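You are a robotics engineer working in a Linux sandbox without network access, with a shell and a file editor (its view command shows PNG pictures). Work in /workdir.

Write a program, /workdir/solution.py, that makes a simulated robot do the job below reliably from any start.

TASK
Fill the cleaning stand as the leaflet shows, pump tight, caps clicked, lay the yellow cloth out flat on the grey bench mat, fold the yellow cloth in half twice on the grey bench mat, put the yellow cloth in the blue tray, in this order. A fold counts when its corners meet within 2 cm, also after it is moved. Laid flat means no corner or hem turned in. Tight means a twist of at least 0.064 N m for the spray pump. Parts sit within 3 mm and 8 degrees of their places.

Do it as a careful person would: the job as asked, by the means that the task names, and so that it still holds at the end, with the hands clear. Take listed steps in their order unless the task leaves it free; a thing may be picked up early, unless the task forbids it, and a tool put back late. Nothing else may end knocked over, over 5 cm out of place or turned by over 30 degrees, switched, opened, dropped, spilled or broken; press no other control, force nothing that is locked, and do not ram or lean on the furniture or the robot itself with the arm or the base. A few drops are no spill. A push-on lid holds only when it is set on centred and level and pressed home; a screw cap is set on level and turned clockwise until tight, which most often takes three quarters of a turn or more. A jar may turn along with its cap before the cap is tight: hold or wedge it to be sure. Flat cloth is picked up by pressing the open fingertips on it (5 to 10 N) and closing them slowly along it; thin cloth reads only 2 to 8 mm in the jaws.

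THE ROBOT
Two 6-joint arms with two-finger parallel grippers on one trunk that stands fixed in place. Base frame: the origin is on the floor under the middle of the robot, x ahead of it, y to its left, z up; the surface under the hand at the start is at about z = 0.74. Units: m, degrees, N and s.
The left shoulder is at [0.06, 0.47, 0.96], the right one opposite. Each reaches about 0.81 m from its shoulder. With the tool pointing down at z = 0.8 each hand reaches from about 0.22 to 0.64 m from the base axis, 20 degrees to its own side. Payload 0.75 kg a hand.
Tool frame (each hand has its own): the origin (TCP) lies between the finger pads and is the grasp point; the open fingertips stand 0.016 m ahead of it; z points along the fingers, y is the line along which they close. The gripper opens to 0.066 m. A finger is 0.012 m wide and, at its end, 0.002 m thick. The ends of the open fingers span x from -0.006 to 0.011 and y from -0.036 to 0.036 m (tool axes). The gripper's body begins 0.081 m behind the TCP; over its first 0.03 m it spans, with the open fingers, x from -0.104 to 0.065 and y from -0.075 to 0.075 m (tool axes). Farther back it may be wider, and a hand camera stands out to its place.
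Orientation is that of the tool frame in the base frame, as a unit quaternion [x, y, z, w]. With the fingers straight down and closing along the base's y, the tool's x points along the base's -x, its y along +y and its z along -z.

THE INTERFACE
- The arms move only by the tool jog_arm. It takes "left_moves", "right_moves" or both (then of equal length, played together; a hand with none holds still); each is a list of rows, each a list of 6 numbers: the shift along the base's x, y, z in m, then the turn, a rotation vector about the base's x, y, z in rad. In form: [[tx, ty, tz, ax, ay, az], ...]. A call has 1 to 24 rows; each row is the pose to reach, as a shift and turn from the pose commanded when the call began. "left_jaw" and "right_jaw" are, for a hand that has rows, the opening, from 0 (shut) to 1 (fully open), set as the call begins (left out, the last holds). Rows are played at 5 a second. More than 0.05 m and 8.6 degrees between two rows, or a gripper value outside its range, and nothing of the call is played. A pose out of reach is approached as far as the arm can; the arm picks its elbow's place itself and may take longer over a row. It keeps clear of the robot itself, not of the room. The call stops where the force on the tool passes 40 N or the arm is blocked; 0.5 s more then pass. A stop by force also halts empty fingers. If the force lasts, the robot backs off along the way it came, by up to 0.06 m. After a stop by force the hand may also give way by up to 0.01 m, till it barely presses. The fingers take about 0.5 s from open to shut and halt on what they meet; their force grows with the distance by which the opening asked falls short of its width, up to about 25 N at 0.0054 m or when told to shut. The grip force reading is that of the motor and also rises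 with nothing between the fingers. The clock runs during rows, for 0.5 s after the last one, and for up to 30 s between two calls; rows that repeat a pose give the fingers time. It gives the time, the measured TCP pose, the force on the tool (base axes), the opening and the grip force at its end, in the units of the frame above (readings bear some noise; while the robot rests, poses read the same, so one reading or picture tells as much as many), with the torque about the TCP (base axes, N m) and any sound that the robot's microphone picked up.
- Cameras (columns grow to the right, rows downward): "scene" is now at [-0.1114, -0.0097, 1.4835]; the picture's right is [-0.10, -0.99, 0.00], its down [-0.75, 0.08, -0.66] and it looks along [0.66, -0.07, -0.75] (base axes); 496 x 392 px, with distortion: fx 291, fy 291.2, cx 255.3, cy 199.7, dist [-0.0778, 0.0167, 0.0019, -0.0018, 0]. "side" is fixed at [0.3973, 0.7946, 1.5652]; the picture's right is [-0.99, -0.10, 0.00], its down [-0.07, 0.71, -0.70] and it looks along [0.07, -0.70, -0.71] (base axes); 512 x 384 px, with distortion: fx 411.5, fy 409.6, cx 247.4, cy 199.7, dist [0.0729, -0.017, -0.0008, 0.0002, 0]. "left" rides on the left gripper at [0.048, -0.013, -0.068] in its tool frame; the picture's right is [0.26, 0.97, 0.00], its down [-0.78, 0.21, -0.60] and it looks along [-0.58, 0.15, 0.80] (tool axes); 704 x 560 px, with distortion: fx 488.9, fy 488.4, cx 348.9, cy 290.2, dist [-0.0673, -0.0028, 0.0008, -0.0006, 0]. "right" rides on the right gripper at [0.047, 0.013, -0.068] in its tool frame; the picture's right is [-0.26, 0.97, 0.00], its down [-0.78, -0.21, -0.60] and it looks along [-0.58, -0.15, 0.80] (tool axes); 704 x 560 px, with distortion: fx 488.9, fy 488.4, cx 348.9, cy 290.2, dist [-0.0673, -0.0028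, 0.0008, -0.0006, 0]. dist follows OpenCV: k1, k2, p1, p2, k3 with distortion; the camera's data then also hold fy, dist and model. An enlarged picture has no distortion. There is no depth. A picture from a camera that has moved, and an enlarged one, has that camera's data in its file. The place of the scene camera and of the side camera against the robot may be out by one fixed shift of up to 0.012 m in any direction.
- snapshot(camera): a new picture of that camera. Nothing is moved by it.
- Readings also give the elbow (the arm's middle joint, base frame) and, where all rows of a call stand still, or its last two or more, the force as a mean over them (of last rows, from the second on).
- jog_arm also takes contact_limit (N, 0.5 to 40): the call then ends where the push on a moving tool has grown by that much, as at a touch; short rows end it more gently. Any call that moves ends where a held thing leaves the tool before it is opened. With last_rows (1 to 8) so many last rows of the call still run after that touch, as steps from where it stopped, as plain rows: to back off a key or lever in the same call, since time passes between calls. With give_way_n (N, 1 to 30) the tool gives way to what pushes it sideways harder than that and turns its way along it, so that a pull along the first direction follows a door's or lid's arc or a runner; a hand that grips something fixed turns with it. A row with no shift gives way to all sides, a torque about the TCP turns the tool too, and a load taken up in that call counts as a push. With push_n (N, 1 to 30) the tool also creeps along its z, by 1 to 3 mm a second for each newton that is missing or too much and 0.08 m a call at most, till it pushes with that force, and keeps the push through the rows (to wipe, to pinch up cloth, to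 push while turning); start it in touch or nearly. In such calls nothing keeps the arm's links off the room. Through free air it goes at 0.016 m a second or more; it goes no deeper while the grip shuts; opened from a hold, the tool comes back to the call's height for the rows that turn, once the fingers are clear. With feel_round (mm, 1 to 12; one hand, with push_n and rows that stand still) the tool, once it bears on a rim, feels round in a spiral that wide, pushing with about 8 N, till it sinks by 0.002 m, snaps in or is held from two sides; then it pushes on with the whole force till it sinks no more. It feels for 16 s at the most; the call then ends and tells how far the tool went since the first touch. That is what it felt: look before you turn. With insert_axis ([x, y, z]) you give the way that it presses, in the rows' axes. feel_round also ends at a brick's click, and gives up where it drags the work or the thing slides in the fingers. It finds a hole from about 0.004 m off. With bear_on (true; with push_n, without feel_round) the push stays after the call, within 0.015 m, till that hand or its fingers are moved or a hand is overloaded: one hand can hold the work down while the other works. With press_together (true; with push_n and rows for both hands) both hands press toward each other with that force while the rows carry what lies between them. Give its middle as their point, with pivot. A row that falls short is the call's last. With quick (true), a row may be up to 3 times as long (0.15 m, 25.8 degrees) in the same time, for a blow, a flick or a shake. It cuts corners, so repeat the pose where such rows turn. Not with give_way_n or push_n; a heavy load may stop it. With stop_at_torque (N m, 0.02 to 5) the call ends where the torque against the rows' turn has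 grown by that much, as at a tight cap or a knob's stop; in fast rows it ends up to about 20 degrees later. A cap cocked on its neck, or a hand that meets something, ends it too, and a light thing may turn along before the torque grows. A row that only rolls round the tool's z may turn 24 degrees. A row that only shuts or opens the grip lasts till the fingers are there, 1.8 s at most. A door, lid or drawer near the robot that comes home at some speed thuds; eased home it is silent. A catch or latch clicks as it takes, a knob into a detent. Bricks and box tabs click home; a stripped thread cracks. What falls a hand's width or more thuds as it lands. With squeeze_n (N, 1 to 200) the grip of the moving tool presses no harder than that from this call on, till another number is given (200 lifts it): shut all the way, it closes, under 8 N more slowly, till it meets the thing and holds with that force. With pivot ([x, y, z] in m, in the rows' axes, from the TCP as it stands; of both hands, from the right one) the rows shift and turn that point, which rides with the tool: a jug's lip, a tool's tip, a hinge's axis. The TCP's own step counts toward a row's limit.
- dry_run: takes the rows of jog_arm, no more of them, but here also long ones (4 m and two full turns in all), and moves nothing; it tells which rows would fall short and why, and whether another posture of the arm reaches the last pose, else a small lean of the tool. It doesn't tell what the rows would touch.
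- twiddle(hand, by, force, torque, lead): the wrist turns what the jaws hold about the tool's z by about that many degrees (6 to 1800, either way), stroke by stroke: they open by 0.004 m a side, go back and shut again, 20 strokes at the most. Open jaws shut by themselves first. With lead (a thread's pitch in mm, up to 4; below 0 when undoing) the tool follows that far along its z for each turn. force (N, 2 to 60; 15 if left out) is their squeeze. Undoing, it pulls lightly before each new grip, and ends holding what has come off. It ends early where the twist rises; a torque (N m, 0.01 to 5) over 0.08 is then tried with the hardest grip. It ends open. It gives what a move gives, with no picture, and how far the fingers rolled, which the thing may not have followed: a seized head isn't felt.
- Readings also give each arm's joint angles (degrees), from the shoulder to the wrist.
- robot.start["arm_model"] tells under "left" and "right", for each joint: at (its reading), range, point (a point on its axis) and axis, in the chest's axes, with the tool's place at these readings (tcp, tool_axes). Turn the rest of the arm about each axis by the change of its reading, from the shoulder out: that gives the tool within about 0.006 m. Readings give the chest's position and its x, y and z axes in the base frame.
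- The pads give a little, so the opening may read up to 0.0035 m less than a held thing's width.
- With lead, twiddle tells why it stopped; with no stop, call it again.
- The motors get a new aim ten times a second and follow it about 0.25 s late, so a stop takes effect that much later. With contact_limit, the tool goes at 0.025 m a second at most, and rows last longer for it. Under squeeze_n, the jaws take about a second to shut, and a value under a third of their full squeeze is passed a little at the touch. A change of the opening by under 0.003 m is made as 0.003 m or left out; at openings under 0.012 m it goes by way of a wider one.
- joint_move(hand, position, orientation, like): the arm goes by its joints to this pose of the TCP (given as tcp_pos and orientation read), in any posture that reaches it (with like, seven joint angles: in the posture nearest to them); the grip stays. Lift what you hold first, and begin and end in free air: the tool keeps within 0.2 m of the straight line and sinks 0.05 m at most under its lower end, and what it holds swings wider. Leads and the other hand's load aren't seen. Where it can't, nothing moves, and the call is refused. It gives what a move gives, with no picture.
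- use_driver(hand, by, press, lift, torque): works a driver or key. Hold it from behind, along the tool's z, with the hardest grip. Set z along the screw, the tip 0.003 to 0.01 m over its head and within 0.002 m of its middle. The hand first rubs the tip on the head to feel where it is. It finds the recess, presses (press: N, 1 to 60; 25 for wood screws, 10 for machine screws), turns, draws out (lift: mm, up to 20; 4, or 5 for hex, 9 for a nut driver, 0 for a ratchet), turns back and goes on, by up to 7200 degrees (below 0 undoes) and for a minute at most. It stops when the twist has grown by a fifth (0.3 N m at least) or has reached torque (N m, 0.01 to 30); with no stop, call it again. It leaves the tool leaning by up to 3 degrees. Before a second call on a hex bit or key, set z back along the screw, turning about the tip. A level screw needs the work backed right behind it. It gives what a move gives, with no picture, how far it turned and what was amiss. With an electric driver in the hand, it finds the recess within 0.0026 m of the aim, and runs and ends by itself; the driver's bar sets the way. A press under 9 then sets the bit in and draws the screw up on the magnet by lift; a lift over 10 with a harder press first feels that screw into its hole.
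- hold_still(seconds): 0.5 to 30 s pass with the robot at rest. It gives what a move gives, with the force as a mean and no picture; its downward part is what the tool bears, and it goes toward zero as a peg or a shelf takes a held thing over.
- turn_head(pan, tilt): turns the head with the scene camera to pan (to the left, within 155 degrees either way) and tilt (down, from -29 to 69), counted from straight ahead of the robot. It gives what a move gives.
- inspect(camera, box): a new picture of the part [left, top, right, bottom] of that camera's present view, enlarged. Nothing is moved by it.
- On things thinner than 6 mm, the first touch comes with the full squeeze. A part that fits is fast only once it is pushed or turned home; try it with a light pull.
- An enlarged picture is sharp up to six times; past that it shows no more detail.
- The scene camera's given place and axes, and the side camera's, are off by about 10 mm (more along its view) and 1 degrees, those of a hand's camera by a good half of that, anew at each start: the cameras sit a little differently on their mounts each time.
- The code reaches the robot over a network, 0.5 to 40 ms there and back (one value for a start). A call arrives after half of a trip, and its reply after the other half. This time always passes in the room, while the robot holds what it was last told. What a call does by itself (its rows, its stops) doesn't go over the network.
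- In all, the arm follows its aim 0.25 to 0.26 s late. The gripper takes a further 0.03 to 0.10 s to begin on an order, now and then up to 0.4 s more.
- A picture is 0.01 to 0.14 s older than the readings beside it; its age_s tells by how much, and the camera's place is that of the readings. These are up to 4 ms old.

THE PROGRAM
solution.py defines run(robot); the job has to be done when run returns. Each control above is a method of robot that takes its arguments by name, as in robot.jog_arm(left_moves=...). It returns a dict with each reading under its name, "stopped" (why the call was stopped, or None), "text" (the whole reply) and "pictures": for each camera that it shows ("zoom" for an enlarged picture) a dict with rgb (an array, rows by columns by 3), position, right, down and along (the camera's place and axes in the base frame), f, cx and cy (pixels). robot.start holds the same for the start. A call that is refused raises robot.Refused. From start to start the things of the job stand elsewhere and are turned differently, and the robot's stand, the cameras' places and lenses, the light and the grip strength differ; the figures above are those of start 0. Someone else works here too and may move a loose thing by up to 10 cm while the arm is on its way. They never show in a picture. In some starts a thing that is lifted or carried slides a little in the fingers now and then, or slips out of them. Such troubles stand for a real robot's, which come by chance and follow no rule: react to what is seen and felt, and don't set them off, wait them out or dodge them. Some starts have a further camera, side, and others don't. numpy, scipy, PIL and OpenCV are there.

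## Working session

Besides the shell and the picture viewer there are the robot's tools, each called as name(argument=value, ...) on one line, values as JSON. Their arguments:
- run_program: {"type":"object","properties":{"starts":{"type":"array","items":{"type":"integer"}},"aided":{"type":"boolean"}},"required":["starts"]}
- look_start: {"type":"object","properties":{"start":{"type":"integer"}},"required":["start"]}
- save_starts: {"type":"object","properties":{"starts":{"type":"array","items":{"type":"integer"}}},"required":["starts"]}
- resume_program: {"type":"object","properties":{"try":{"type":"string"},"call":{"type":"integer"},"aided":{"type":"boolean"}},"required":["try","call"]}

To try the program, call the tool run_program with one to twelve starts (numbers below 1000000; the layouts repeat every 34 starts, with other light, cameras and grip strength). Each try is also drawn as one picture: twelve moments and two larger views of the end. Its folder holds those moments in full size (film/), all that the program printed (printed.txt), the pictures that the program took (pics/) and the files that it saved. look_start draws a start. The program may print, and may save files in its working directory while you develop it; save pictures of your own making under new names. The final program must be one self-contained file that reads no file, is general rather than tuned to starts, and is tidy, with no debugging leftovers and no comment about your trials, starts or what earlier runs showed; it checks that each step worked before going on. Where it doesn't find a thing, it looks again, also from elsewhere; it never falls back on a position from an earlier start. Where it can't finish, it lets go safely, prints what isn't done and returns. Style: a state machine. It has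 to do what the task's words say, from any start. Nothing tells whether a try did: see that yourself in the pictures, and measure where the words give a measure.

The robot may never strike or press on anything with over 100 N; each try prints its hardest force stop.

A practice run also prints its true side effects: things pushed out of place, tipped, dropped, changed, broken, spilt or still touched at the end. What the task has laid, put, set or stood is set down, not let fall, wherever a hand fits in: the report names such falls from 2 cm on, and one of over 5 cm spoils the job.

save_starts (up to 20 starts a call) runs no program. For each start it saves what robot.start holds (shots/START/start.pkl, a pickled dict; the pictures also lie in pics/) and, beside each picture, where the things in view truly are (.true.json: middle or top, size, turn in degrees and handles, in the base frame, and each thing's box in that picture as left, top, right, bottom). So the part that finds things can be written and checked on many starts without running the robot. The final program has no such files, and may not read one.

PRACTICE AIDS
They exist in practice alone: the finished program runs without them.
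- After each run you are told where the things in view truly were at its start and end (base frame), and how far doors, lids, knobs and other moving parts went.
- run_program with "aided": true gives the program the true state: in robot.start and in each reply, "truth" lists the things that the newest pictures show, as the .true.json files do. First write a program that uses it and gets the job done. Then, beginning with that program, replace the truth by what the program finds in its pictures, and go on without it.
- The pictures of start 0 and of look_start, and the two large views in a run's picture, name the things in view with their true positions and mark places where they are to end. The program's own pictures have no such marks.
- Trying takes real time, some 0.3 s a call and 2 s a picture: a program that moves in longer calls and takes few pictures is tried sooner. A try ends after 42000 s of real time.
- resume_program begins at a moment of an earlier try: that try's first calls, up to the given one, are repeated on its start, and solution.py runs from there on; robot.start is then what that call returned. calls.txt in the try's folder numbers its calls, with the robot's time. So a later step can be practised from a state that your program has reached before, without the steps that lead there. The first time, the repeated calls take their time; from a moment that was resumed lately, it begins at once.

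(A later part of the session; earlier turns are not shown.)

```bash
cd /workdir; python3 - <<'E'
p='parts/p75_stand.py'; s=open(p).read()
s=s.replace("0.002 / (360 * DEG), 0.0045","0.0028 / (360 * DEG), 0.0045")
open(p,'w').write(s)
p='parts/p00_base.py'; s=open(p).read()
s=s.replace("((z - self.pose.p[2]) / rays[..., 2])[..., None]","((z - self.pose.p[2]) / np.minimum(rays[..., 2], -0.15))[..., None]")
open(p,'w').write(s)
p='parts/p50_shapes.py'; s=open(p).read()
s=s.replace('''class Thing:
''','''class Tray(Slab):
    """A slab of which only the rim is in the way."""

    def distance(self, points):
        from_wall = np.abs(np.abs(points[..., :2]).max(-1) - self.size[0] / 2 + 0.003) - 0.003
        return np.hypot(np.maximum(from_wall, 0), np.maximum(points[..., 2] - self.height, 0))


class Thing:
''')
open(p,'w').write(s)
p='parts/p55_things.py'; s=open(p).read()
s=s.replace('"tray": (Slab(','"tray": (Tray(')
open(p,'w').write(s)
p='parts/p65_bench.py'; s=open(p).read()
s=s.replace("allowed &= thing.distance(CELLS + UP * 0.011) > 0.004","allowed &= ~ndimage.binary_fill_holes(thing.distance(CELLS + UP * 0.011) < 0.004)")
open(p,'w').write(s)
E
cat > parts/p80_outline.py <<'E'
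# ---------------------------------------------------------------- seeing the cloth

CLOTH_SIDE, LAYER = 0.30, 0.003
OUTLINE_STEP = 0.002


def cloth_mask(view):
    """The pixels of the largest yellow patch."""
    redness, blueness, bright = np.moveaxis(tones(view), -1, 0)
    yellow = (blueness < -0.4) & (redness > -0.15) & (redness < 0.1 - 0.22 * blueness) & (bright > -1.8)
    yellow = cv2.morphologyEx(yellow.astype(np.uint8), cv2.MORPH_OPEN, np.ones((3, 3)))
    count, labels, stats, _ = cv2.connectedComponentsWithStats(yellow)
    if count < 2 or stats[1:, cv2.CC_STAT_AREA].max() < 300:
        raise Trouble("the cloth is not in sight")
    return ndimage.binary_fill_holes(labels == 1 + stats[1:, cv2.CC_STAT_AREA].argmax())


class Corner:
    """A corner of the cloth's outline: where it is, the ways along its two edges, and how like a sewn corner it is."""

    def __init__(self, points, shown, index):
        self.index, self.place = index, points[index]
        near, far = (points.take(index + np.array([steps, -steps]), 0, mode="wrap") for steps in (5, 22))
        self.edges = unit(far - near)
        self.inward = unit(self.edges.sum(0))
        tip_angle, angle = angle_between(*(near - self.place)), angle_between(*(far - self.place))
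        self.quality = ramp(tip_angle, 140 * DEG, 100 * DEG) * ramp(angle, 135 * DEG, 100 * DEG)
        self.quality *= shown.take(index + np.arange(-10, 11), mode="wrap").all()


class Outline:
    """The cloth's outline, anticlockwise, as one picture shows it if the cloth lies so many layers high."""

    def __init__(self, view, layers=1):
        self.view, self.mask = view, cloth_mask(view)
        contours = cv2.findContours(self.mask.astype(np.uint8), cv2.RETR_EXTERNAL, cv2.CHAIN_APPROX_NONE)[0]
        pixels = ndimage.gaussian_filter1d(max(contours, key=len)[:, 0].astype(float), 1.2, 0, mode="wrap")
        points = view.on_level(pixels, TABLE + layers * LAYER)
        area = np.cross(points, np.roll(points, -1, 0))[:, 2].sum() / 2
        points, self.area = points[::int(np.sign(area))], abs(area)
        run = np.r_[0, np.cumsum(length(np.diff(points, axis=0)))]
        self.points = np.array([np.interp(np.arange(0, run[-1], OUTLINE_STEP), run, axis) for axis in points.T]).T
        self.shown = view.shows(view.project(self.points), 3)
        self.middle = (self.points.min(0) + self.points.max(0)) / 2
        bend = sum(self.bends(steps) for steps in (4, 8, 14)) / 3
        peaks = np.flatnonzero((bend == ndimage.maximum_filter1d(bend, 25, mode="wrap")) & (bend > 35 * DEG))
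        self.corners = [Corner(self.points, self.shown, index) for index in peaks]

    def bends(self, steps):
        """How far the outline turns left at each point, taken over so many steps either way."""
        before, after = self.points - np.roll(self.points, steps, 0), np.roll(self.points, -steps, 0) - self.points
        return np.arctan2(np.cross(before, after)[:, 2], (before * after).sum(1))

    def run_between(self, first, second):
        """The length of the outline from one corner on to the other."""
        return (second.index - first.index) % len(self.points) * OUTLINE_STEP

    def quad(self):
        """The four outermost points: near left, near right, far right, far left."""
        skew = cv2.minAreaRect(self.points[:, :2].astype(np.float32))[2]
        skew = ((skew + 45) % 90 - 45) * DEG
        return np.array([self.points[(self.points @ heading(skew + way * DEG)).argmax()] for way in (135, 225, 315, 45)])

    def height_on_ray(self, eye, point):
        """Where the ray from another eye to a point of the table first meets this picture's cloth, from below; or None."""
        ray = point + np.outer(np.arange(0, 0.07, 0.002), (eye - point) / (eye - point)[2])
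        pixels = self.view.project(ray)
        meets = self.view.pick(self.mask, pixels) & self.view.shows(pixels)
        return ray[meets.argmax()] if meets.any() else None


def corner_near(outlines, place, inward, reach):
    """Where the outlines have a corner that opens that way, within reach of the place; or None."""
    found = [corner.place for outline in outlines for corner in outline.corners
             if corner.quality > 0.15 and length(corner.place - place) < reach and corner.inward @ inward > 0.8]
    return np.mean(found, 0) if found else None


def sides_of(quad):
    """The lengths of the near, right, far and left side."""
    return length(np.roll(quad, -1, 0) - quad)


def area_of(quad):
    return length(np.cross(quad[2] - quad[0], quad[3] - quad[1])) / 2


E
cat > parts/p85_cloth.py <<'E'
# ---------------------------------------------------------------- handling the cloth

TIP = Pose(FINGERTIP, np.eye(3))
PEEK = Pose([0.05, 0, -0.09], np.eye(3))
LEANS = [np.eye(3)] + [turn(heading(way * DEG) * angle * DEG) for angle in range(4, 61, 4) for way in range(0, 360, 24)]
SIDE = {"left": 1, "right": -1}
INSET, HELD_HEM, HANGING = 0.015, 0.025, 0.32
AHEAD, LEFT = np.eye(3)[:2]


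class Pinch:
    """A place at which to take the cloth: the spot between the fingertips and the way into the cloth from there."""

    def __init__(self, spot, inward, layers=1, opening=0.04):
        self.spot, self.inward, self.layers, self.opening = at_height(spot, TABLE), inward, layers, opening
        self.cost, self.tool = np.inf, None

    def tool_at(self, yaw, tilt):
        """The tool with its open fingertips on the table, the outer one lower by the cloth's thickness."""
        R = tool_down(yaw, tilt)
        closing = R[:, 1] * np.sign(R[:, 1] @ self.inward)
        R = turn(np.cross(closing, UP) * (self.layers * LAYER - 0.001) / self.opening) @ R
        return Pose(at_height(self.spot - R @ FINGERTIP, TABLE + fingertip_drop(R, self.opening)), R)


def arms_gap(poses, width):
    if len(poses) < 2:
        return np.inf
    left, right = (arm_skin(hand, poses[hand], width) for hand in HANDS)
    return cKDTree(left).query(right)[0].min()


class Folder(Mover):
    """Spreads, folds and puts away the cloth."""

    def __init__(self, bench):
        super().__init__(bench)
        self.holding = []
        self.open_side = LEFT
        self.chance = np.random.default_rng(0)

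    def look(self, layers=1):
        """The cloth's whole outline, with the hands out of the way."""
        self.park()
        rough = Outline(self.cell.view("scene"))
        view = self.cell.view("scene", rough.points, 0.04)
        self.bench.mark_cloth([view])
        return Outline(view, layers)

    def work_place(self):
        """The middle of the near hem, for a cloth that lies clear of the things and near to both hands."""
        bench = self.bench
        square = np.array([[x, y, 0.01] for x in np.linspace(0, CLOTH_SIDE, 16) for y in np.linspace(-1, 1, 16) * CLOTH_SIDE / 2])
        nearest, tray = max(bench.mat_point(0.008, 0)[0], PLATFORM_EDGE[0] + 0.085), bench.things["tray"].pose.p
        places = [np.array([nearest + x, tray[1] + y, TABLE]) for x in (0, 0.01) for y in np.arange(0.24, 0.42, 0.005)]
        return max(places, key=lambda place: min(bench.room(square + place, ["cloth"]).min(), 0.04)
                   - 0.05 * abs(place[1]) + 0.02 * place[0])

    def plan_pinch(self, hand, pinch, most_skew, end=None):
        """Give the pinch the best tool pose there is; end is a place and a turn that the wrist has to get to."""
        ways = [(abs(tilt) + 0.5 * abs(skew), bearing(pinch.inward) + (skew + flip) * DEG, tilt * DEG)
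                for skew in range(-most_skew, most_skew + 1, 15) for flip in (-90, 90) for tilt in range(-24, 37, 4)]
        for cost, yaw, tilt in sorted(ways):
            tool = pinch.tool_at(yaw, tilt)
            if cost < pinch.cost and all(within_reach(hand, pose, 20 * DEG) for pose in (tool, tool * PEEK)):
                cost += posture_cost(hand, tool)
                if end:
                    last = Pose(end[0], rot_z(end[1]) @ tool.R)
                    first_roll, last_roll = inverse(hand, tool)[5], inverse(hand, last)[5]
                    cost += abs(last_roll) / DEG / 10 + 1000 * (abs(last_roll) > 150 * DEG or abs(last_roll - first_roll) > np.pi)
                if cost < min(pinch.cost, 500):
                    room = self.bench.arm_room(hand, tool, pinch.opening, ["cloth"])
                    cost += 15 * (room < 0.005)
                    if room > 0.001 and cost < pinch.cost:
                        pinch.cost, pinch.tool = cost, tool
        return pinch

    def held_at(self, hand, tip, R):
        """The tool with its fingertips there that leans least from R, within reach and clear of the things."""
        for lean in LEANS:
            pose = Pose(tip, lean @ R) * TIP.inverse()
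            if within_reach(hand, pose, 22 * DEG) and self.bench.arm_room(hand, pose, 0.025, ["cloth"]) > 0.003:
                return pose
        raise Trouble(f"the {hand} hand cannot hold the cloth where it has to")

    def posed(self, pinches, tips, turning=0.0):
        """Tool poses that have the pinched spots at these places, turned by that much."""
        poses = {hand: self.held_at(hand, tips[hand], rot_z(turning) @ pinch.tool.R) for hand, pinch in pinches.items()}
        if arms_gap(poses, 0.01) < 0.025:
            raise Trouble("the hands would come too near each other")
        return poses

    def sweep(self, waypoints, step=0.03):
        """Lead the fingertips straight from one set of tool poses to the next, and check that they keep the cloth."""
        arms = self.cell.arms
        paths = {hand: [arms[hand].pose] for hand in waypoints[0]}
        for poses in waypoints:
            legs = {hand: (path[-1] * TIP, poses[hand] * TIP) for hand, path in paths.items()}
            count = max(len(eased(start.offset_to(end), step)) for start, end in legs.values())
            for hand, (start, end) in legs.items():
                paths[hand] += [start.toward(end, (k + 1) / count) * TIP.inverse() for k in range(count)]
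        self.cell.follow({hand: path[1:] for hand, path in paths.items()})
        note("  swept", [(hand, (arms[hand].pose.p - path[-1].p) * 1e3, arms[hand].width) for hand, path in paths.items()])
        if any(arms[hand].width < 0.0008 for hand in self.holding):
            raise Trouble("the cloth has slipped out of the fingers")

    def peek(self, pinches):
        """Go above the pinches with open fingers; returns the outline that each hand's camera sees."""
        self.park(set(HANDS) - set(pinches))
        self.travel({hand: pinch.tool * PEEK for hand, pinch in pinches.items()}, JAW_SPAN)
        return {hand: Outline(self.cell.view(hand), pinch.layers) for hand, pinch in pinches.items()}

    def take(self, pinches):
        """Press the open fingertips on the cloth, close them along it and lift it a little."""
        cell, arms = self.cell, self.cell.arms
        above = [{hand: pinch.tool.shifted(UP * z) for hand, pinch in pinches.items()} for z in (0.07, 0.02, 0.001, 0.035)]
        cell.move_both(above[0], 0.03, {hand: pinch.opening for hand, pinch in pinches.items()}, squeeze_n=200)
        self.sweep(above[1:2], 0.02)
        self.sweep(above[2:3], 0.008)
        pressing = list(pinches)
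        for _ in range(4):
            before = {hand: arms[hand].pose.p[2] for hand in pressing}
            cell.play({hand: [arms[hand].aim + arms[hand].pushing(-UP * 4)] for hand in pressing})
            note("  press", [(hand, (arms[hand].pose.p - pinches[hand].tool.p) * 1e3, arms[hand].force) for hand in pressing])
            pressing = [hand for hand in pressing if arms[hand].force[2] < 12 and
                        (before[hand] - arms[hand].pose.p[2] > 0.0015 or arms[hand].pose.p[2] > pinches[hand].tool.p[2] + 0.002)]
            if not pressing:
                break
        self.holding = list(pinches)
        for share in (0.65, 0.3, 0):
            cell.grip({hand: pinch.opening * share for hand, pinch in pinches.items()}, 1 if share else 2)
        note("  pinched", [(hand, (arms[hand].pose.p - pinches[hand].tool.p) * 1e3, arms[hand].width) for hand in pinches])
        self.sweep(above[3:], 0.015)
        probe("taken")

    def let_go(self, outward=np.zeros(3)):
        """Open the fingers, stroke the held hem that way, and lift them off."""
        arms, hands = self.cell.arms, self.holding
        self.holding = []
        self.cell.grip(dict.fromkeys(hands, 0.03), 2)
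        tips = {hand: arms[hand].pose * TIP for hand in hands}
        self.sweep([{hand: self.held_at(hand, tip.p + shift, tip.R) for hand, tip in tips.items()}
                    for shift in (outward + UP * 0.008, outward + UP * 0.07)], 0.02)

    def put_down(self):
        """Lower whatever is held of the cloth to the table, wherever that is, and let go of it."""
        arms = self.cell.arms
        hands, self.holding = [hand for hand in self.holding if arms[hand].width > 0.0008], []
        if hands:
            tips = {hand: arms[hand].pose * TIP for hand in hands}
            self.sweep([{hand: self.held_at(hand, at_height(tip.p, TABLE + 0.03), tip.R) for hand, tip in tips.items()}])
            self.holding = hands
            self.let_go()

    # ------------------------------------------------------------ spreading

    def open_up(self, outline, boldness):
        """Do the likeliest thing to get the cloth flat; with more boldness, unlikelier things get their turn."""
        place, corners = self.work_place(), outline.corners

        def worth(*pair):
            value = np.prod([0.15 + 0.85 * corner.quality for corner in pair])
            if len(pair) == 2:
                run = min(outline.run_between(*pair), outline.run_between(*pair[::-1]))
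                value *= 0.1 + np.exp(-((run - CLOTH_SIDE) / 0.07) ** 2)
            else:
                pull = at_height(place + LEFT * 0.13 - pair[0].place, 0)
                value *= 0.2 * ramp(length(pull), 0.03, 0.1) * (1 - 0.5 * unit(pull) @ pair[0].inward) / 1.5
            return value * np.exp(boldness * self.chance.normal())

        choices = [(corner,) for corner in corners] + [
            pair for pair in itertools.permutations(corners, 2) if 0.12 < length(pair[0].place - pair[1].place) < 0.33]
        for value, choice in sorted(((worth(*choice), choice) for choice in choices), key=lambda pair: -pair[0]):
            try:
                pinches, waypoints = (self.plan_hang if len(choice) == 2 else self.plan_drag)(place, *choice)
            except Trouble:
                continue
            note("  ACTION", value, [(c.place[:2], c.quality) for c in choice], {h: p.cost for h, p in pinches.items()}, "place", place)
            for (hand, near), corner in zip(self.peek(pinches).items(), choice):
                tip = corner.place + corner.inward * 0.006
                seen = near.height_on_ray(outline.view.pose.p, tip)
                if seen is None:
                    raise Trouble("the cloth is not where it was")
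                note("  raised", hand, (seen - tip) * 1e3)
                pinches[hand].tool = pinches[hand].tool.shifted(at_height(seen - tip, 0))
            self.take(pinches)
            self.sweep(waypoints)
            if len(choice) == 2:
                self.lay_out(pinches, place, turning_to_square(*choice))
            self.let_go(-AHEAD * 0.01)
            return
        raise Trouble("no corner of the cloth is within reach")

    def plan_drag(self, place, corner):
        """One hand draws a corner to the near left of the work place."""
        goal = place + [0.03, 0.12, 0.012]
        turning = np.clip(wrap(bearing(corner.place - goal) - bearing(corner.inward)), -70 * DEG, 70 * DEG)
        spot = corner.place + corner.inward * 0.022
        options = {hand: self.plan_pinch(hand, Pinch(spot, corner.inward, opening=0.045), 90, (goal, turning)) for hand in HANDS}
        hand = min(HANDS, key=lambda hand: options[hand].cost)
        if not options[hand].tool:
            raise Trouble("the corner is out of reach")
        pinches, rise = {hand: options[hand]}, 0.03 + 0.12 * ramp(unit(goal - spot) @ corner.inward, 0, 0.7)
        return pinches, [self.posed(pinches, {hand: spot + (goal - spot) * share + UP * z}, turning * share)
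                         for share, z in ((0.2, rise), (0.6, rise), (1, 0))]

    def plan_hang(self, place, *pair):
        """Both hands lift a corner each, and bring them side by side over the work place."""
        turning, along = turning_to_square(*pair), unit(pair[0].place - pair[1].place)
        if abs(turning) > 125 * DEG:
            raise Trouble("the arms would cross")
        pinches = {}
        for hand, corner in zip(HANDS, pair):
            square = np.cross(corner.edges[np.argmax(corner.edges @ along * -SIDE[hand])], UP)
            pinch = Pinch(corner.place + corner.inward * 0.022, square * np.sign(square @ corner.inward), opening=0.045)
            pinches[hand] = self.plan_pinch(hand, pinch, 90, (place + LEFT * SIDE[hand] * 0.135, turning))
        if not all(pinch.tool for pinch in pinches.values()) or arms_gap({hand: pinches[hand].tool for hand in HANDS}, JAW_SPAN) < 0.03:
            raise Trouble("the corners are out of reach")
        start, gap = (pinches["left"].spot + pinches["right"].spot) / 2, length(pinches["left"].spot - pinches["right"].spot)
        waypoints = []
        for share, z in ((0, 0.12), (0.3, 0.2), (0.65, 0.27), (1, HANGING)):
            middle, half = start + (place + AHEAD * 0.17 - start) * share + UP * z, (gap + max(0.19 - gap, 0) * share) / 2
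            tips = {hand: middle + rot_z(turning * share) @ along * SIDE[hand] * half for hand in HANDS}
            waypoints.append(self.posed(pinches, tips, turning * share))
        self.level_with(pinches, place, 0.135, turning, 0.02, 0.012)
        return pinches, waypoints

    def level_with(self, pinches, place, half, turning, ahead, z):
        """Tool poses for a hem that hangs square to the work place."""
        return self.posed(pinches, {hand: place + [ahead, SIDE[hand] * half, z] for hand in HANDS}, turning)

    def lay_out(self, pinches, place, turning):
        """Pull the held hem taut, and lay the hanging cloth down from its far hem toward the robot."""
        arms = self.cell.arms

        def half_gap():
            return length(np.subtract(*((arms[hand].pose * TIP).p for hand in HANDS))) / 2

        for half in np.arange(half_gap() + 0.007, 0.142, 0.007):
            self.sweep([self.level_with(pinches, place, half, turning, 0.17, HANGING)])
            note("  stretch", half * 2e3, half_gap() * 2e3, [arms[hand].force for hand in HANDS])
            if half - half_gap() > 0.004:
                break
        half = half_gap() - 0.001
        probe("hang")
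        hem = np.outer(np.linspace(-1, 1, 16) * CLOTH_SIDE / 2, LEFT) + place + UP * 0.01
        for ahead in np.arange(0.37, 0.2, -0.01):
            if self.bench.room(hem + AHEAD * ahead, ["cloth", "tray"]).min() > 0.008:
                try:
                    waypoints = [self.level_with(pinches, place, half, turning, *spot) for spot in (
                        (ahead, HANGING), (ahead - 0.02, 0.265), (ahead / 2 + 0.04, 0.165), (0.1, 0.06), (0.02, 0.012))]
                except Trouble:
                    continue
                note("  lay from", ahead)
                self.sweep(waypoints[:1])
                self.cell.grip(dict.fromkeys(HANDS, 0), 3)
                self.sweep(waypoints[1:], 0.022)
                probe("laid")
                return
        raise Trouble("there is no room to lay the cloth out")

    # ------------------------------------------------------------ folding

    def plan_fold(self, quad, shares, layers):
        """Pinches, one for each hand, at shares of the way along the quad's first side."""
        inward = unit(quad[2] + quad[3] - quad[0] - quad[1])
        pinches = {}
        for hand, share in shares.items():
            spot = quad[0] + (quad[1] - quad[0]) * share + inward * INSET
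            pinch = pinches[hand] = self.plan_pinch(hand, Pinch(spot, inward, layers), 45)
            try:
                if pinch.tool:
                    pinch.cost += angle_between(self.held_at(hand, spot + inward * 0.17 + UP * 0.012, pinch.tool.R).R[:, 2],
                                                pinch.tool.R[:, 2]) / DEG
            except Trouble:
                pinch.cost = np.inf
        return pinches

    def fold(self, quad, shares, layers):
        """Take the quad's first side, lift it so that the opposite side slides nearer, and lay it on that."""
        pinches = self.plan_fold(quad, shares, layers)
        if max(pinch.cost for pinch in pinches.values()) == np.inf:
            raise Trouble("the hem is out of reach")
        note("  FOLD", {h: (p.cost, p.spot) for h, p in pinches.items()})
        inward = unit(quad[2] + quad[3] - quad[0] - quad[1])
        self.check_hem(pinches)
        self.take(pinches)
        self.sweep([self.posed(pinches, {hand: pinch.spot + inward * 0.03 + UP * 0.19 for hand, pinch in pinches.items()})], 0.02)
        ends = self.find_far_side(quad[[3, 2]], inward, layers)
        turning = wrap(bearing(ends[1] - ends[0]) - bearing(quad[1] - quad[0]))
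        way = rot_z(turning) @ inward
        spans = {hand: ends.mean(0) + rot_z(turning) @ (quad[1] - quad[0]) * (share - 0.5) for hand, share in shares.items()}
        self.sweep([self.posed(pinches, {hand: at_height(span - way * back, TABLE + z) for hand, span in spans.items()}, turning)
                    for back, z in ((0.16, 0.11), (0.085, 0.08), (HELD_HEM, 0.006 + 2 * layers * LAYER))], 0.015)
        probe("folded")
        self.let_go(way * VARIANT["brush"])
        self.open_side = way

    def check_hem(self, pinches):
        """Look from above whether the hem runs between the fingertips as planned, and follow it if it is a little off."""
        for hand, near in self.peek(pinches).items():
            pinch = pinches[hand]
            line = pinch.spot + np.outer(np.arange(-0.04, 0.02, 0.001), pinch.inward) + UP * pinch.layers * LAYER
            on_cloth = near.view.pick(near.mask, near.view.project(line))
            off = (line[on_cloth.argmax()] - pinch.spot) @ pinch.inward + INSET
            note("  hem", hand, off * 1e3, near.view.shows(near.view.project(line)).mean())
            if abs(off) > 0.018:
                raise Trouble("the cloth is not where it was")

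    def find_far_side(self, ends, inward, layers):
        """Where the ends of the side that lies on the table have slid to."""
        outlines = []
        for camera in self.holding + ["scene"]:
            view = self.cell.view(camera, *((ends - inward * 0.1, 0.1) if camera == "scene" else ()))
            outlines.append(Outline(view, layers))
        guesses, along = ends - inward * 0.115, unit(ends[1] - ends[0])
        found = [corner_near(outlines, guess, unit(along * side - inward), 0.06) for guess, side in zip(guesses, (1, -1))]
        note("  far side", guesses.ravel() * 1e3, [f if f is None else f * 1e3 for f in found], [[(c.place[:2] * 1e3, round(c.quality, 1)) for c in o.corners] for o in outlines])
        shifts = [place - guess for place, guess in zip(found, guesses) if place is not None]
        return np.array(found) if len(shifts) == 2 else guesses + sum(shifts)

    def fold_first(self, outline):
        """Both hands bring the near hem to the far hem."""
        quad = outline.quad()
        share = INSET / sides_of(quad)[0]
        self.fold(quad, {"left": share, "right": 1 - share}, 1)

    def fold_second(self, outline):
        """One hand brings one end of the folded strip to the other."""
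        options = [(np.roll(outline.quad(), -first, 0), {hand: 0.5}) for first in (1, 3) for hand in HANDS]
        self.fold(*min(options, key=lambda option: sum(pinch.cost for pinch in self.plan_fold(*option, 2).values())), 2)

    def stow(self, outline):
        """Lift the folded cloth by its open side and lay it down in the tray."""
        quad, tray = outline.quad(), self.bench.things["tray"].pose
        middles = (quad + np.roll(quad, -1, 0)) / 2
        edge = middles[(middles @ self.open_side).argmax()]
        inward = unit(quad.mean(0) - edge)
        way = max((tray.R @ heading(k * np.pi / 2) for k in range(4)), key=lambda way: -way @ inward)
        turning = wrap(bearing(-way) - bearing(inward))
        pinches = {"right": self.plan_pinch("right", Pinch(edge + inward * 0.02, inward, 4, 0.05), 30)}
        if not pinches["right"].tool:
            raise Trouble("the folded cloth is out of reach")
        waypoints = [self.posed(pinches, {"right": pinches["right"].spot + inward * 0.09 + UP * 0.18})]
        waypoints += [self.posed(pinches, {"right": tray.p + way * along + UP * z}, turning)
                      for along, z in ((-0.09, 0.18), (-0.08, 0.115), (0.005, 0.055), (0.045, 0.022))]
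        self.check_hem(pinches)
        self.take(pinches)
        self.sweep(waypoints[:1], 0.02)
        probe("stack up")
        self.sweep(waypoints[1:], 0.02)
        probe("stack down")
        self.let_go()
        self.open_side = way


VARIANT = {"brush": 0.0}


def turning_to_square(left, right):
    """How far two corners have to be turned to lie side by side."""
    return wrap(np.pi / 2 - bearing(left.place - right.place))


E
cat > parts/p90_job.py <<'E'
# ---------------------------------------------------------------- the state machine

STEPS = [("mount", "spray bottle"), ("mount", "spray pump"), ("tighten", "spray pump"), ("mount", "blue cap"),
         ("click", "blue cap"), ("mount", "dust brush"), ("mount", "swab tube"), ("mount", "green cap"),
         ("click", "green cap"), ("mount", "dust blower")]
CLOTH_STEPS = ["lay the cloth out flat", "fold the cloth", "fold the cloth again", "put the cloth in the tray"]
MOST_TRIES = {"survey": 3, "mount": 7, "tighten": 6, "click": 2, "spread": 24, "fold": 10, "stow": 5, "recover": 40}


def folds_shown(outline):
    """How many neat folds the cloth has by its outline, or None if it has no neat shape."""
    quad = outline.quad()
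    sides, fill = sides_of(quad), outline.area / area_of(quad)
    note("  SHAPE", sides * 1e3, length(quad[:2] - quad[2:]) * 1e3, "fill %.3f area %.3f" % (fill, outline.area / 0.09),
         [round(c.quality, 1) for c in outline.corners])
    wide, deep = sides[::2], sides[1::2]
    if fill > 0.94 and sides.min() > 0.277 and sides.max() < 0.32:
        return 0
    if fill > 0.9 and wide.min() > 0.27 and wide.max() < 0.325 and deep.min() > 0.12 and deep.max() < 0.175:
        return 1
    if fill > 0.88 and sides.min() > 0.115 and sides.max() < 0.185:
        return 2
    return None


class Job:
    """Each state does one thing, checks it and returns the next state; any trouble leads to recover."""

    def __init__(self, robot):
        self.cell = Cell(robot)
        self.bench = Bench(self.cell)
        self.fitter, self.folder = Fitter(self.bench), Folder(self.bench)
        self.tries, self.fastened = Counter(), set()
        self.name, self.transfer, self.outline = None, None, None
        self.surveyed, self.folds_made, self.cloth_done = False, 0, 0
        self.resume = self.survey

    def run(self):
        state = self.survey
        while state:
            try:
                note("STATE", state.__name__, self.name)
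                state = state()
            except Trouble as trouble:
                note(f"Trouble in {state.__name__}: {trouble}.")
                state = self.recover if self.may_try("recover") else self.finish

    def may_try(self, action, name=None):
        self.tries[action, name] += 1
        return self.tries[action, name] <= MOST_TRIES[action]

    def is_done(self, action, name):
        return name in (self.bench.mounted if action == "mount" else self.fastened)

    def survey(self):
        if not self.may_try("survey"):
            return self.finish
        for hand in HANDS:
            self.cell.anchor(hand, PARKED[hand])
        self.bench.survey()
        probe("survey")
        self.resume = self.choose
        return self.choose

    def choose(self):
        """The first step at the stand that is still to be done and may still be tried."""
        self.fastened &= self.bench.mounted
        for action, name in STEPS:
            base = MOUNTS[name][0] if action == "mount" else name
            if not self.is_done(action, name) and base in self.bench.mounted | {"stand"} and self.may_try(action, name):
                self.name = name
                return {"mount": self.fetch, "tighten": self.tighten, "click": self.click}[action]
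        self.resume = self.judge_cloth
        return self.judge_cloth

    def fetch(self):
        """Pick the part up; if that hand cannot mount it so, put it where it can be taken better."""
        fitter, bench = self.fitter, self.bench
        if self.name not in bench.things:
            self.search()
        self.transfer, direct = fitter.plan(self.name)
        between = self.transfer.place.tool * self.transfer.grip.held
        fitter.pick(self.transfer)
        if direct:
            return self.mount
        fitter.set_down(self.transfer.place.tool, between)
        return self.choose

    def search(self):
        """Look for a missing part with the hands' cameras, over another stretch of the mat each time."""
        self.fitter.park()
        stretch = (0.2, 0.45, 0.1, 0.65)[self.tries["mount", self.name] % 4]
        self.bench.refresh(self.bench.look_round(self.bench.mat_point(0.26, stretch)))
        if self.name not in self.bench.things:
            raise Trouble(f"the {self.name} is not in sight")

    def mount(self):
        fitter, name = self.fitter, self.name
        fitter.carry(self.transfer.place.tool.shifted(UP * (entry_of(name) + 0.025)))
        seat = fitter.insert()
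        fitter.let_go(self.transfer.grip.opening(0.009))
        fitter.check_mount(name, seat)
        probe("mounted", name)
        if name.endswith("cap") and "snap" in self.cell.heard:
            self.fastened.add(name)
        return self.choose

    def tighten(self):
        stopped = self.fitter.tighten(wedge=min(3 + 2.5 * self.tries["tighten", self.name], 11))
        down = self.fitter.screwed_down()
        note("  screwed", stopped, down * 1e3)
        probe("mounted", self.name)
        if down > THREAD_TRAVEL and stopped:
            self.fastened.add(self.name)
        return self.choose

    def click(self):
        fitter, name = self.fitter, self.name
        clicked = fitter.press_home(name)
        fitter.check_mount(name, seat_of(name, self.bench.things[MOUNTS[name][0]]))
        probe("mounted", name)
        if clicked:
            self.fastened.add(name)
        return self.choose

    def judge_cloth(self):
        """Look how far the cloth has got; only folds that were made from the flat count."""
        self.outline = self.folder.look(2 ** self.folds_made)
        probe("judge")
        folds = folds_shown(self.outline)
        if folds is None or folds > self.folds_made:
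            self.cloth_done = self.folds_made = 0
            return self.spread if self.may_try("spread") else self.finish
        self.cloth_done = folds + 1
        if folds < 2:
            return self.fold if self.may_try("fold") else self.finish
        self.bench.locate("tray", [self.cell.view("scene", self.bench.things["tray"].pose.p, 0.25)]) if False else None
        if np.abs(self.bench.things["tray"].pose.local(self.outline.points)[:, :2]).max() < 0.107:
            self.cloth_done = len(CLOTH_STEPS)
            return self.finish
        return self.stow if self.may_try("stow") else self.finish

    def spread(self):
        self.folder.open_up(self.outline, boldness=min(0.15 * (self.tries["spread", None] - 1), 1.0))
        return self.judge_cloth

    def fold(self):
        self.folds_made = self.cloth_done
        (self.folder.fold_first if self.folds_made == 1 else self.folder.fold_second)(self.outline)
        return self.judge_cloth

    def stow(self):
        self.folder.stow(self.outline)
        return self.judge_cloth

    def let_go_safely(self):
        self.folder.put_down()
        self.fitter.put_back()
        for hand in HANDS:
            self.fitter.withdraw(hand)

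    def recover(self):
        """Empty the hands, take them out of the way, and look where things are now."""
        self.let_go_safely()
        if self.resume == self.choose:
            self.bench.refresh()
        return self.resume

    def finish(self):
        try:
            self.let_go_safely()
        except Trouble as trouble:
            note(f"The hands are not clear: {trouble}.")
        left = [f"{action} the {name}" for action, name in STEPS if not self.is_done(action, name)]
        left += CLOTH_STEPS[self.cloth_done:]
        note("Not done: " + ", ".join(left) + "." if left else "The job is done.")


def run(robot):
    Job(robot).run()
E
python3 - <<'E'
p='/workdir/parts/p00_base.py'; s=open(p).read()
s=s.replace("import itertools\n","import itertools\nfrom collections import Counter\n")
open(p,'w').write(s)
p='/workdir/parts/p75_stand.py'; s=open(p).read()
s=s.replace('''    def tool_for(self, place):''','''    def put_back(self):
        """Put the load, if there is one, down where it was taken; one try, after which the fingers open."""
        grip, origin = self.load, self.origin
        if grip:
            self.origin = None
            if origin:
                self.carry(origin.shifted(UP * 0.028))
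                self.glide((origin, 0.007))
            self.let_go(grip.opening(0.012))

    def tool_for(self, place):''')
open(p,'w').write(s)
E
cd /workdir/dev; python3 -c "import build; build.load()"
```

```text
(no output)
```

```bash
cd /workdir/dev; cat > t_cplan.py <<'E'
"""cloth planning on all layouts from true corners"""
from t_plan import *
np.set_printoptions(precision=2,suppress=True,linewidth=200)
sol.note=lambda *a:None
class C:
    def __init__(s,p,e1,e2): s.place=at_height(p,0.743); s.edges=np.array([unit(at_height(e1,0)),unit(at_height(e2,0))]); s.inward=unit(s.edges.sum(0)); s.quality=1
def tilt(P): return '%d'%round(angle_between(P.R[:,2],-UP)/DEG)
for s in (map(int,sys.argv[1:]) if len(sys.argv)>1 else range(34)):
    b,tr=layout(s); T=truth(s); t0=time.time()
    for n in MOUNTS: b.things[n].pose=seat_of(n,b.things[MOUNTS[n][0]])
    F=Folder(b); pl=F.work_place(); out='%2d t %.2f %.2f pl %.3f %+.3f '%(s,*tr[:2],pl[0],pl[1]-tr[1])
    c=np.array(T['yellow cloth']['own_corners']); a=unit(at_height(c[2]-c[3],0)); n=np.cross(UP,a)
    c3,c2=C(c[3],a,n),C(c[2],n,-a)
    try: p,w=F.plan_hang(pl,c3,c2); out+='| hang '+' '.join('%d/%s'%(x.cost,tilt(x.tool)) for x in p.values())
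    except Trouble as e: out+='| nohang '+str(e)[4:16]
    try: p,w=F.plan_drag(pl,c3); out+='| drag '+' '.join('%s%d'%(h[0],x.cost) for h,x in p.items())+'>'+tilt(list(w[-1].values())[0])
    except Trouble as e: out+='| nodrag '+str(e)
    X,Y=AHEAD,LEFT; q=np.array([pl+Y*0.15,pl-Y*0.15,pl-Y*0.15+X*0.3,pl+Y*0.15+X*0.3])
    try:
        p,w=F.plan_hang(pl,C(q[0],-Y,X),C(q[1],X,Y)); out+='| again '+' '.join('%d'%x.cost for x in p.values())
        for ahead in np.arange(0.37,0.2,-0.01):
            try: w=[F.level_with(p,pl,0.135,0,*sp) for sp in ((ahead,0.32),(ahead-0.02,0.265),(ahead/2+0.04,0.165),(0.1,0.06),(0.02,0.012))]; break
            except Trouble: pass
        out+=' lay %.2f '%ahead+','.join(tilt(x['left']) for x in w)
    except Trouble as e: out+='| noagain '+str(e)
    p=F.plan_fold(q,{'left':0.05,'right':0.95},1); out+='| f1 '+' '.join('%.0f/%s'%(x.cost,x.tool and tilt(x.tool)) for x in p.values())
    q=np.array([pl+Y*0.15+X*0.03,pl-Y*0.15+X*0.03,pl-Y*0.15+X*0.18,pl+Y*0.15+X*0.18])
    out+='| f2 '+' '.join('%.0f'%F.plan_fold(np.roll(q,-f,0),{h:0.5},2)[h].cost for f in (1,3) for h in HANDS)
    print(out,'%.1fs'%(time.time()-t0),flush=True)
E
python3 t_cplan.py
```

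```text
 0 t 0.49 -0.33 pl 0.326 +0.290 | nohang corners are | drag r5>10| again 5 6 lay 0.37 62,50,14,3,3| f1 2/3 2/3| f2 inf 3 19 58 0.5s
 1 t 0.45 -0.28 pl 0.278 +0.290 | nohang corners are | drag r6>18| again 4 4 lay 0.37 42,34,3,3,3| f1 2/3 2/3| f2 62 3 3 68 0.5s
 2 t 0.45 -0.43 pl 0.278 +0.280 | nohang corners are | drag r5>3| again 3 7 lay 0.34 62,54,22,3,3| f1 14/3 3/3| f2 inf 17 47 5 0.5s
 3 t 0.45 -0.38 pl 0.278 +0.290 | nohang corners are | drag r5>3| again 4 6 lay 0.37 58,46,14,3,3| f1 2/3 2/3| f2 inf 3 23 33 0.5s
 4 t 0.45 -0.38 pl 0.278 +0.290 | hang 58/28 13/5| drag r5>3| again 4 6 lay 0.37 58,46,14,3,3| f1 2/3 2/3| f2 inf 3 23 33 0.5s
 5 t 0.45 -0.33 pl 0.278 +0.320 | nohang corners are | drag r23>11| again 4 4 lay 0.37 46,34,3,3,3| f1 2/3 2/3| f2 inf 3 3 60 0.5s
 6 t 0.40 -0.33 pl 0.263 +0.280 | nohang corners are | drag r5>3| again 4 5 lay 0.37 46,38,3,3,3| f1 2/3 2/3| f2 inf 18 11 45 0.5s
 7 t 0.45 -0.43 pl 0.278 +0.290 | nohang corners are | drag r5>3| again 3 7 lay 0.35 62,54,22,3,3| f1 10/3 3/3| f2 inf 2 39 9 0.5s
 8 t 0.40 -0.43 pl 0.263 +0.310 | nohang corners are | drag r6>3| again 3 6 lay 0.37 62,50,17,3,3| f1 6/3 3/3| f2 inf 3 31 15 0.5s
 9 t 0.45 -0.38 pl 0.278 +0.290 | hang 62/36 30/20| drag r5>3| again 4 6 lay 0.37 58,46,14,3,3| f1 2/3 2/3| f2 inf 3 23 33 0.5s
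10 t 0.45 -0.48 pl 0.268 +0.290 | nohang corners are | drag r6>3| again 3 7 lay 0.31 62,50,26,8,3| f1 21/3 3/3| f2 inf 2 inf 3 0.6s
11 t 0.45 -0.48 pl 0.278 +0.290 | nohang corners are | drag r4>3| again 3 8 lay 0.30 62,50,26,8,3| f1 21/3 3/3| f2 inf 2 inf 3 0.5s
12 t 0.45 -0.28 pl 0.278 +0.290 | hang 62/28 63/32| drag r4>16| again 4 4 lay 0.37 42,34,3,3,3| f1 2/3 2/3| f2 62 3 3 68 0.5s
13 t 0.45 -0.38 pl 0.278 +0.290 | nohang corners are | drag r3>3| again 4 6 lay 0.37 58,46,14,3,3| f1 2/3 2/3| f2 inf 3 23 33 0.5s
14 t 0.45 -0.38 pl 0.278 +0.290 | nohang corners are | drag r10>3| again 4 6 lay 0.37 58,46,14,3,3| f1 2/3 2/3| f2 inf 3 23 33 0.5s
15 t 0.45 -0.38 pl 0.278 +0.290 | hang 38/24 10/3| drag r5>3| again 4 6 lay 0.37 58,46,14,3,3| f1 2/3 2/3| f2 inf 3 23 33 0.5s
16 t 0.49 -0.38 pl 0.326 +0.290 | hang 62/32 22/12| drag r4>3| again 4 7 lay 0.34 62,50,22,3,3| f1 10/3 3/3| f2 inf 2 31 41 0.5s
17 t 0.45 -0.38 pl 0.278 +0.290 | nohang corners are | drag r6>3| again 4 6 lay 0.37 58,46,14,3,3| f1 2/3 2/3| f2 inf 3 23 33 0.5s
18 t 0.40 -0.43 pl 0.263 +0.280 | nohang corners are | drag r5>3| again 3 6 lay 0.35 62,50,21,3,3| f1 9/3 3/3| f2 inf 17 43 3 0.5s
19 t 0.45 -0.38 pl 0.278 +0.290 | nohang corners are | drag r5>3| again 4 6 lay 0.37 58,46,14,3,3| f1 2/3 2/3| f2 inf 3 23 33 0.5s
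20 t 0.45 -0.38 pl 0.278 +0.290 | nohang corners are | drag r5>3| again 4 6 lay 0.37 58,46,14,3,3| f1 2/3 2/3| f2 inf 3 23 33 0.5s
21 t 0.45 -0.28 pl 0.278 +0.290 | nohang corners are | drag r5>18| again 4 4 lay 0.37 42,34,3,3,3| f1 2/3 2/3| f2 62 3 3 68 0.5s
22 t 0.45 -0.48 pl 0.278 +0.290 | nohang corners are | drag r4>3| again 3 8 lay 0.30 62,50,26,8,3| f1 21/3 3/3| f2 inf 2 inf 3 0.5s
23 t 0.45 -0.28 pl 0.278 +0.290 | nohang corners are | drag r5>18| again 4 4 lay 0.37 42,34,3,3,3| f1 2/3 2/3| f2 62 3 3 68 0.5s
24 t 0.49 -0.33 pl 0.326 +0.290 | nohang corners are | drag l50>16| again 5 6 lay 0.37 62,50,14,3,3| f1 2/3 2/3| f2 inf 3 19 59 0.5s
25 t 0.45 -0.53 pl 0.278 +0.290 | nohang corners are | drag r5>3| again 17 9 lay 0.28 71,59,36,20,12| f1 39/12 4/3| f2 inf 2 inf 3 0.6s
26 t 0.45 -0.38 pl 0.278 +0.290 | hang 64/28 10/3| drag r4>3| again 4 6 lay 0.37 58,46,14,3,3| f1 2/3 2/3| f2 inf 3 23 33 0.5s
27 t 0.45 -0.33 pl 0.278 +0.290 | hang 46/24 53/24| drag r5>4| again 4 5 lay 0.37 50,38,4,3,3| f1 2/3 2/3| f2 inf 3 11 50 0.5s
28 t 0.45 -0.38 pl 0.268 +0.290 | hang 60/36 64/24| drag r4>3| again 3 5 lay 0.37 54,46,13,3,3| f1 2/3 2/3| f2 inf 3 23 31 0.5s
29 t 0.44 -0.48 pl 0.278 +0.290 | nohang corners are | drag r5>3| again 3 8 lay 0.31 62,54,26,8,3| f1 21/3 3/3| f2 inf 2 inf 3 0.5s
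30 t 0.49 -0.38 pl 0.326 +0.290 | nohang corners are | drag r5>3| again 4 7 lay 0.34 62,50,22,3,3| f1 10/3 3/3| f2 inf 2 31 41 0.5s
31 t 0.44 -0.38 pl 0.278 +0.290 | nohang corners are | drag r4>3| again 4 6 lay 0.37 58,46,13,3,3| f1 2/3 2/3| f2 inf 3 23 34 0.5s
32 t 0.49 -0.38 pl 0.326 +0.290 | hang 45/28 65/32| drag r5>3| again 4 7 lay 0.34 62,50,22,3,3| f1 10/3 3/3| f2 inf 2 31 41 0.5s
33 t 0.45 -0.28 pl 0.278 +0.290 | nohang corners are | drag r9>16| again 4 4 lay 0.37 42,34,3,3,3| f1 2/3 2/3| f2 62 3 3 68 0.5s
```

```bash
cd /workdir/dev; cat > e7.py <<'E'
exec(open('/workdir/dev/e_common.py').read())
exec(open('/workdir/dev/e_probe.py').read())
VARIANT['brush']=[0,0.015][S%2]
def exp(robot):
    global JOB
    JOB=Job(robot)
    if S in OVERDO:
        old=JOB.tighten
        def tighten():
            nxt=old()
            if 'spray pump' in JOB.fastened:
                global TIGHT_TWIST,TURN_BETWEEN_LOOKS
                note('OVERDO'); TIGHT_TWIST=0.9; TURN_BETWEEN_LOOKS=0; JOB.fitter.tighten(13); note('down',JOB.fitter.screwed_down()); probe('mounted','spray pump')
            return nxt
        JOB.tighten=tighten
    JOB.run()
OVERDO=(71,38)
E
cat > e_probe.py <<'E'
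def cloth_truth(tag):
    t=TAP.truth.get('yellow cloth')
    if not t: return
    C=np.array(t['own_corners']); D=length(C[:,None]-C[None])
    note('  TRUE',tag,'open',t['lies_open'],'top',t['top_z'],(C*1e3).ravel().round().astype(int),'d01 12 23 30 02 13',(D[[0,1,2,3,0,1],[1,2,3,0,2,3]]*1e3).round().astype(int))
def probe(tag,name=None):
    c,b=JOB.cell,JOB.bench
    if tag=='survey':
        v=c.calibration.values; pickle.dump(v,open('cal.pkl','wb')); save(b)
        note('  found',[(n[-6:],((t.point(t.shape.height/2)-TAP.truth[n]['centre'])*1e3).round(1).tolist()) for n,t in b.things.items() if n in TAP.truth and n in PARTS],'missing',set(PARTS)-set(b.things))
    elif tag=='twist':
        T=TAP.last['left_wrist_torque']; a=c.arms['left']; lag=(a.aim-a.q)[5]/DEG
        c.view('scene',b.things['spray bottle'].point(0.06),0.07); p,bo=TAP.truth.get('spray pump'),TAP.truth.get('spray bottle')
        if p and bo: note('  TRUE twist Tz',T[2],'lag %.2f'%lag,'pump',p['yaw'],'bottle',bo['yaw'],'rel',(p['yaw']-bo['yaw']+180)%360-180,'z',p['centre'][2],bo['centre'][2],'tilt',p['tilt'],bo['tilt'])
    elif tag=='mounted':
        save(b)
        if TAP.truth: note('  TRUE',name,tru(name),tru(MOUNTS[name][0]))
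    elif tag=='judge':
        save(b); cloth_truth(tag)
    elif TAP.truth:
        tips=[a.pose.p for h,a in c.arms.items() if h in JOB.folder.holding]
        pts=np.array(tips+[np.array(p) for p in TAP.truth['yellow cloth']['own_corners']]+[at_height(p,TABLE) for p in tips])
        c.view('scene',pts,0.05); cloth_truth(tag)
E
python3 mk.py e7.py
```

```text
(no output)
```

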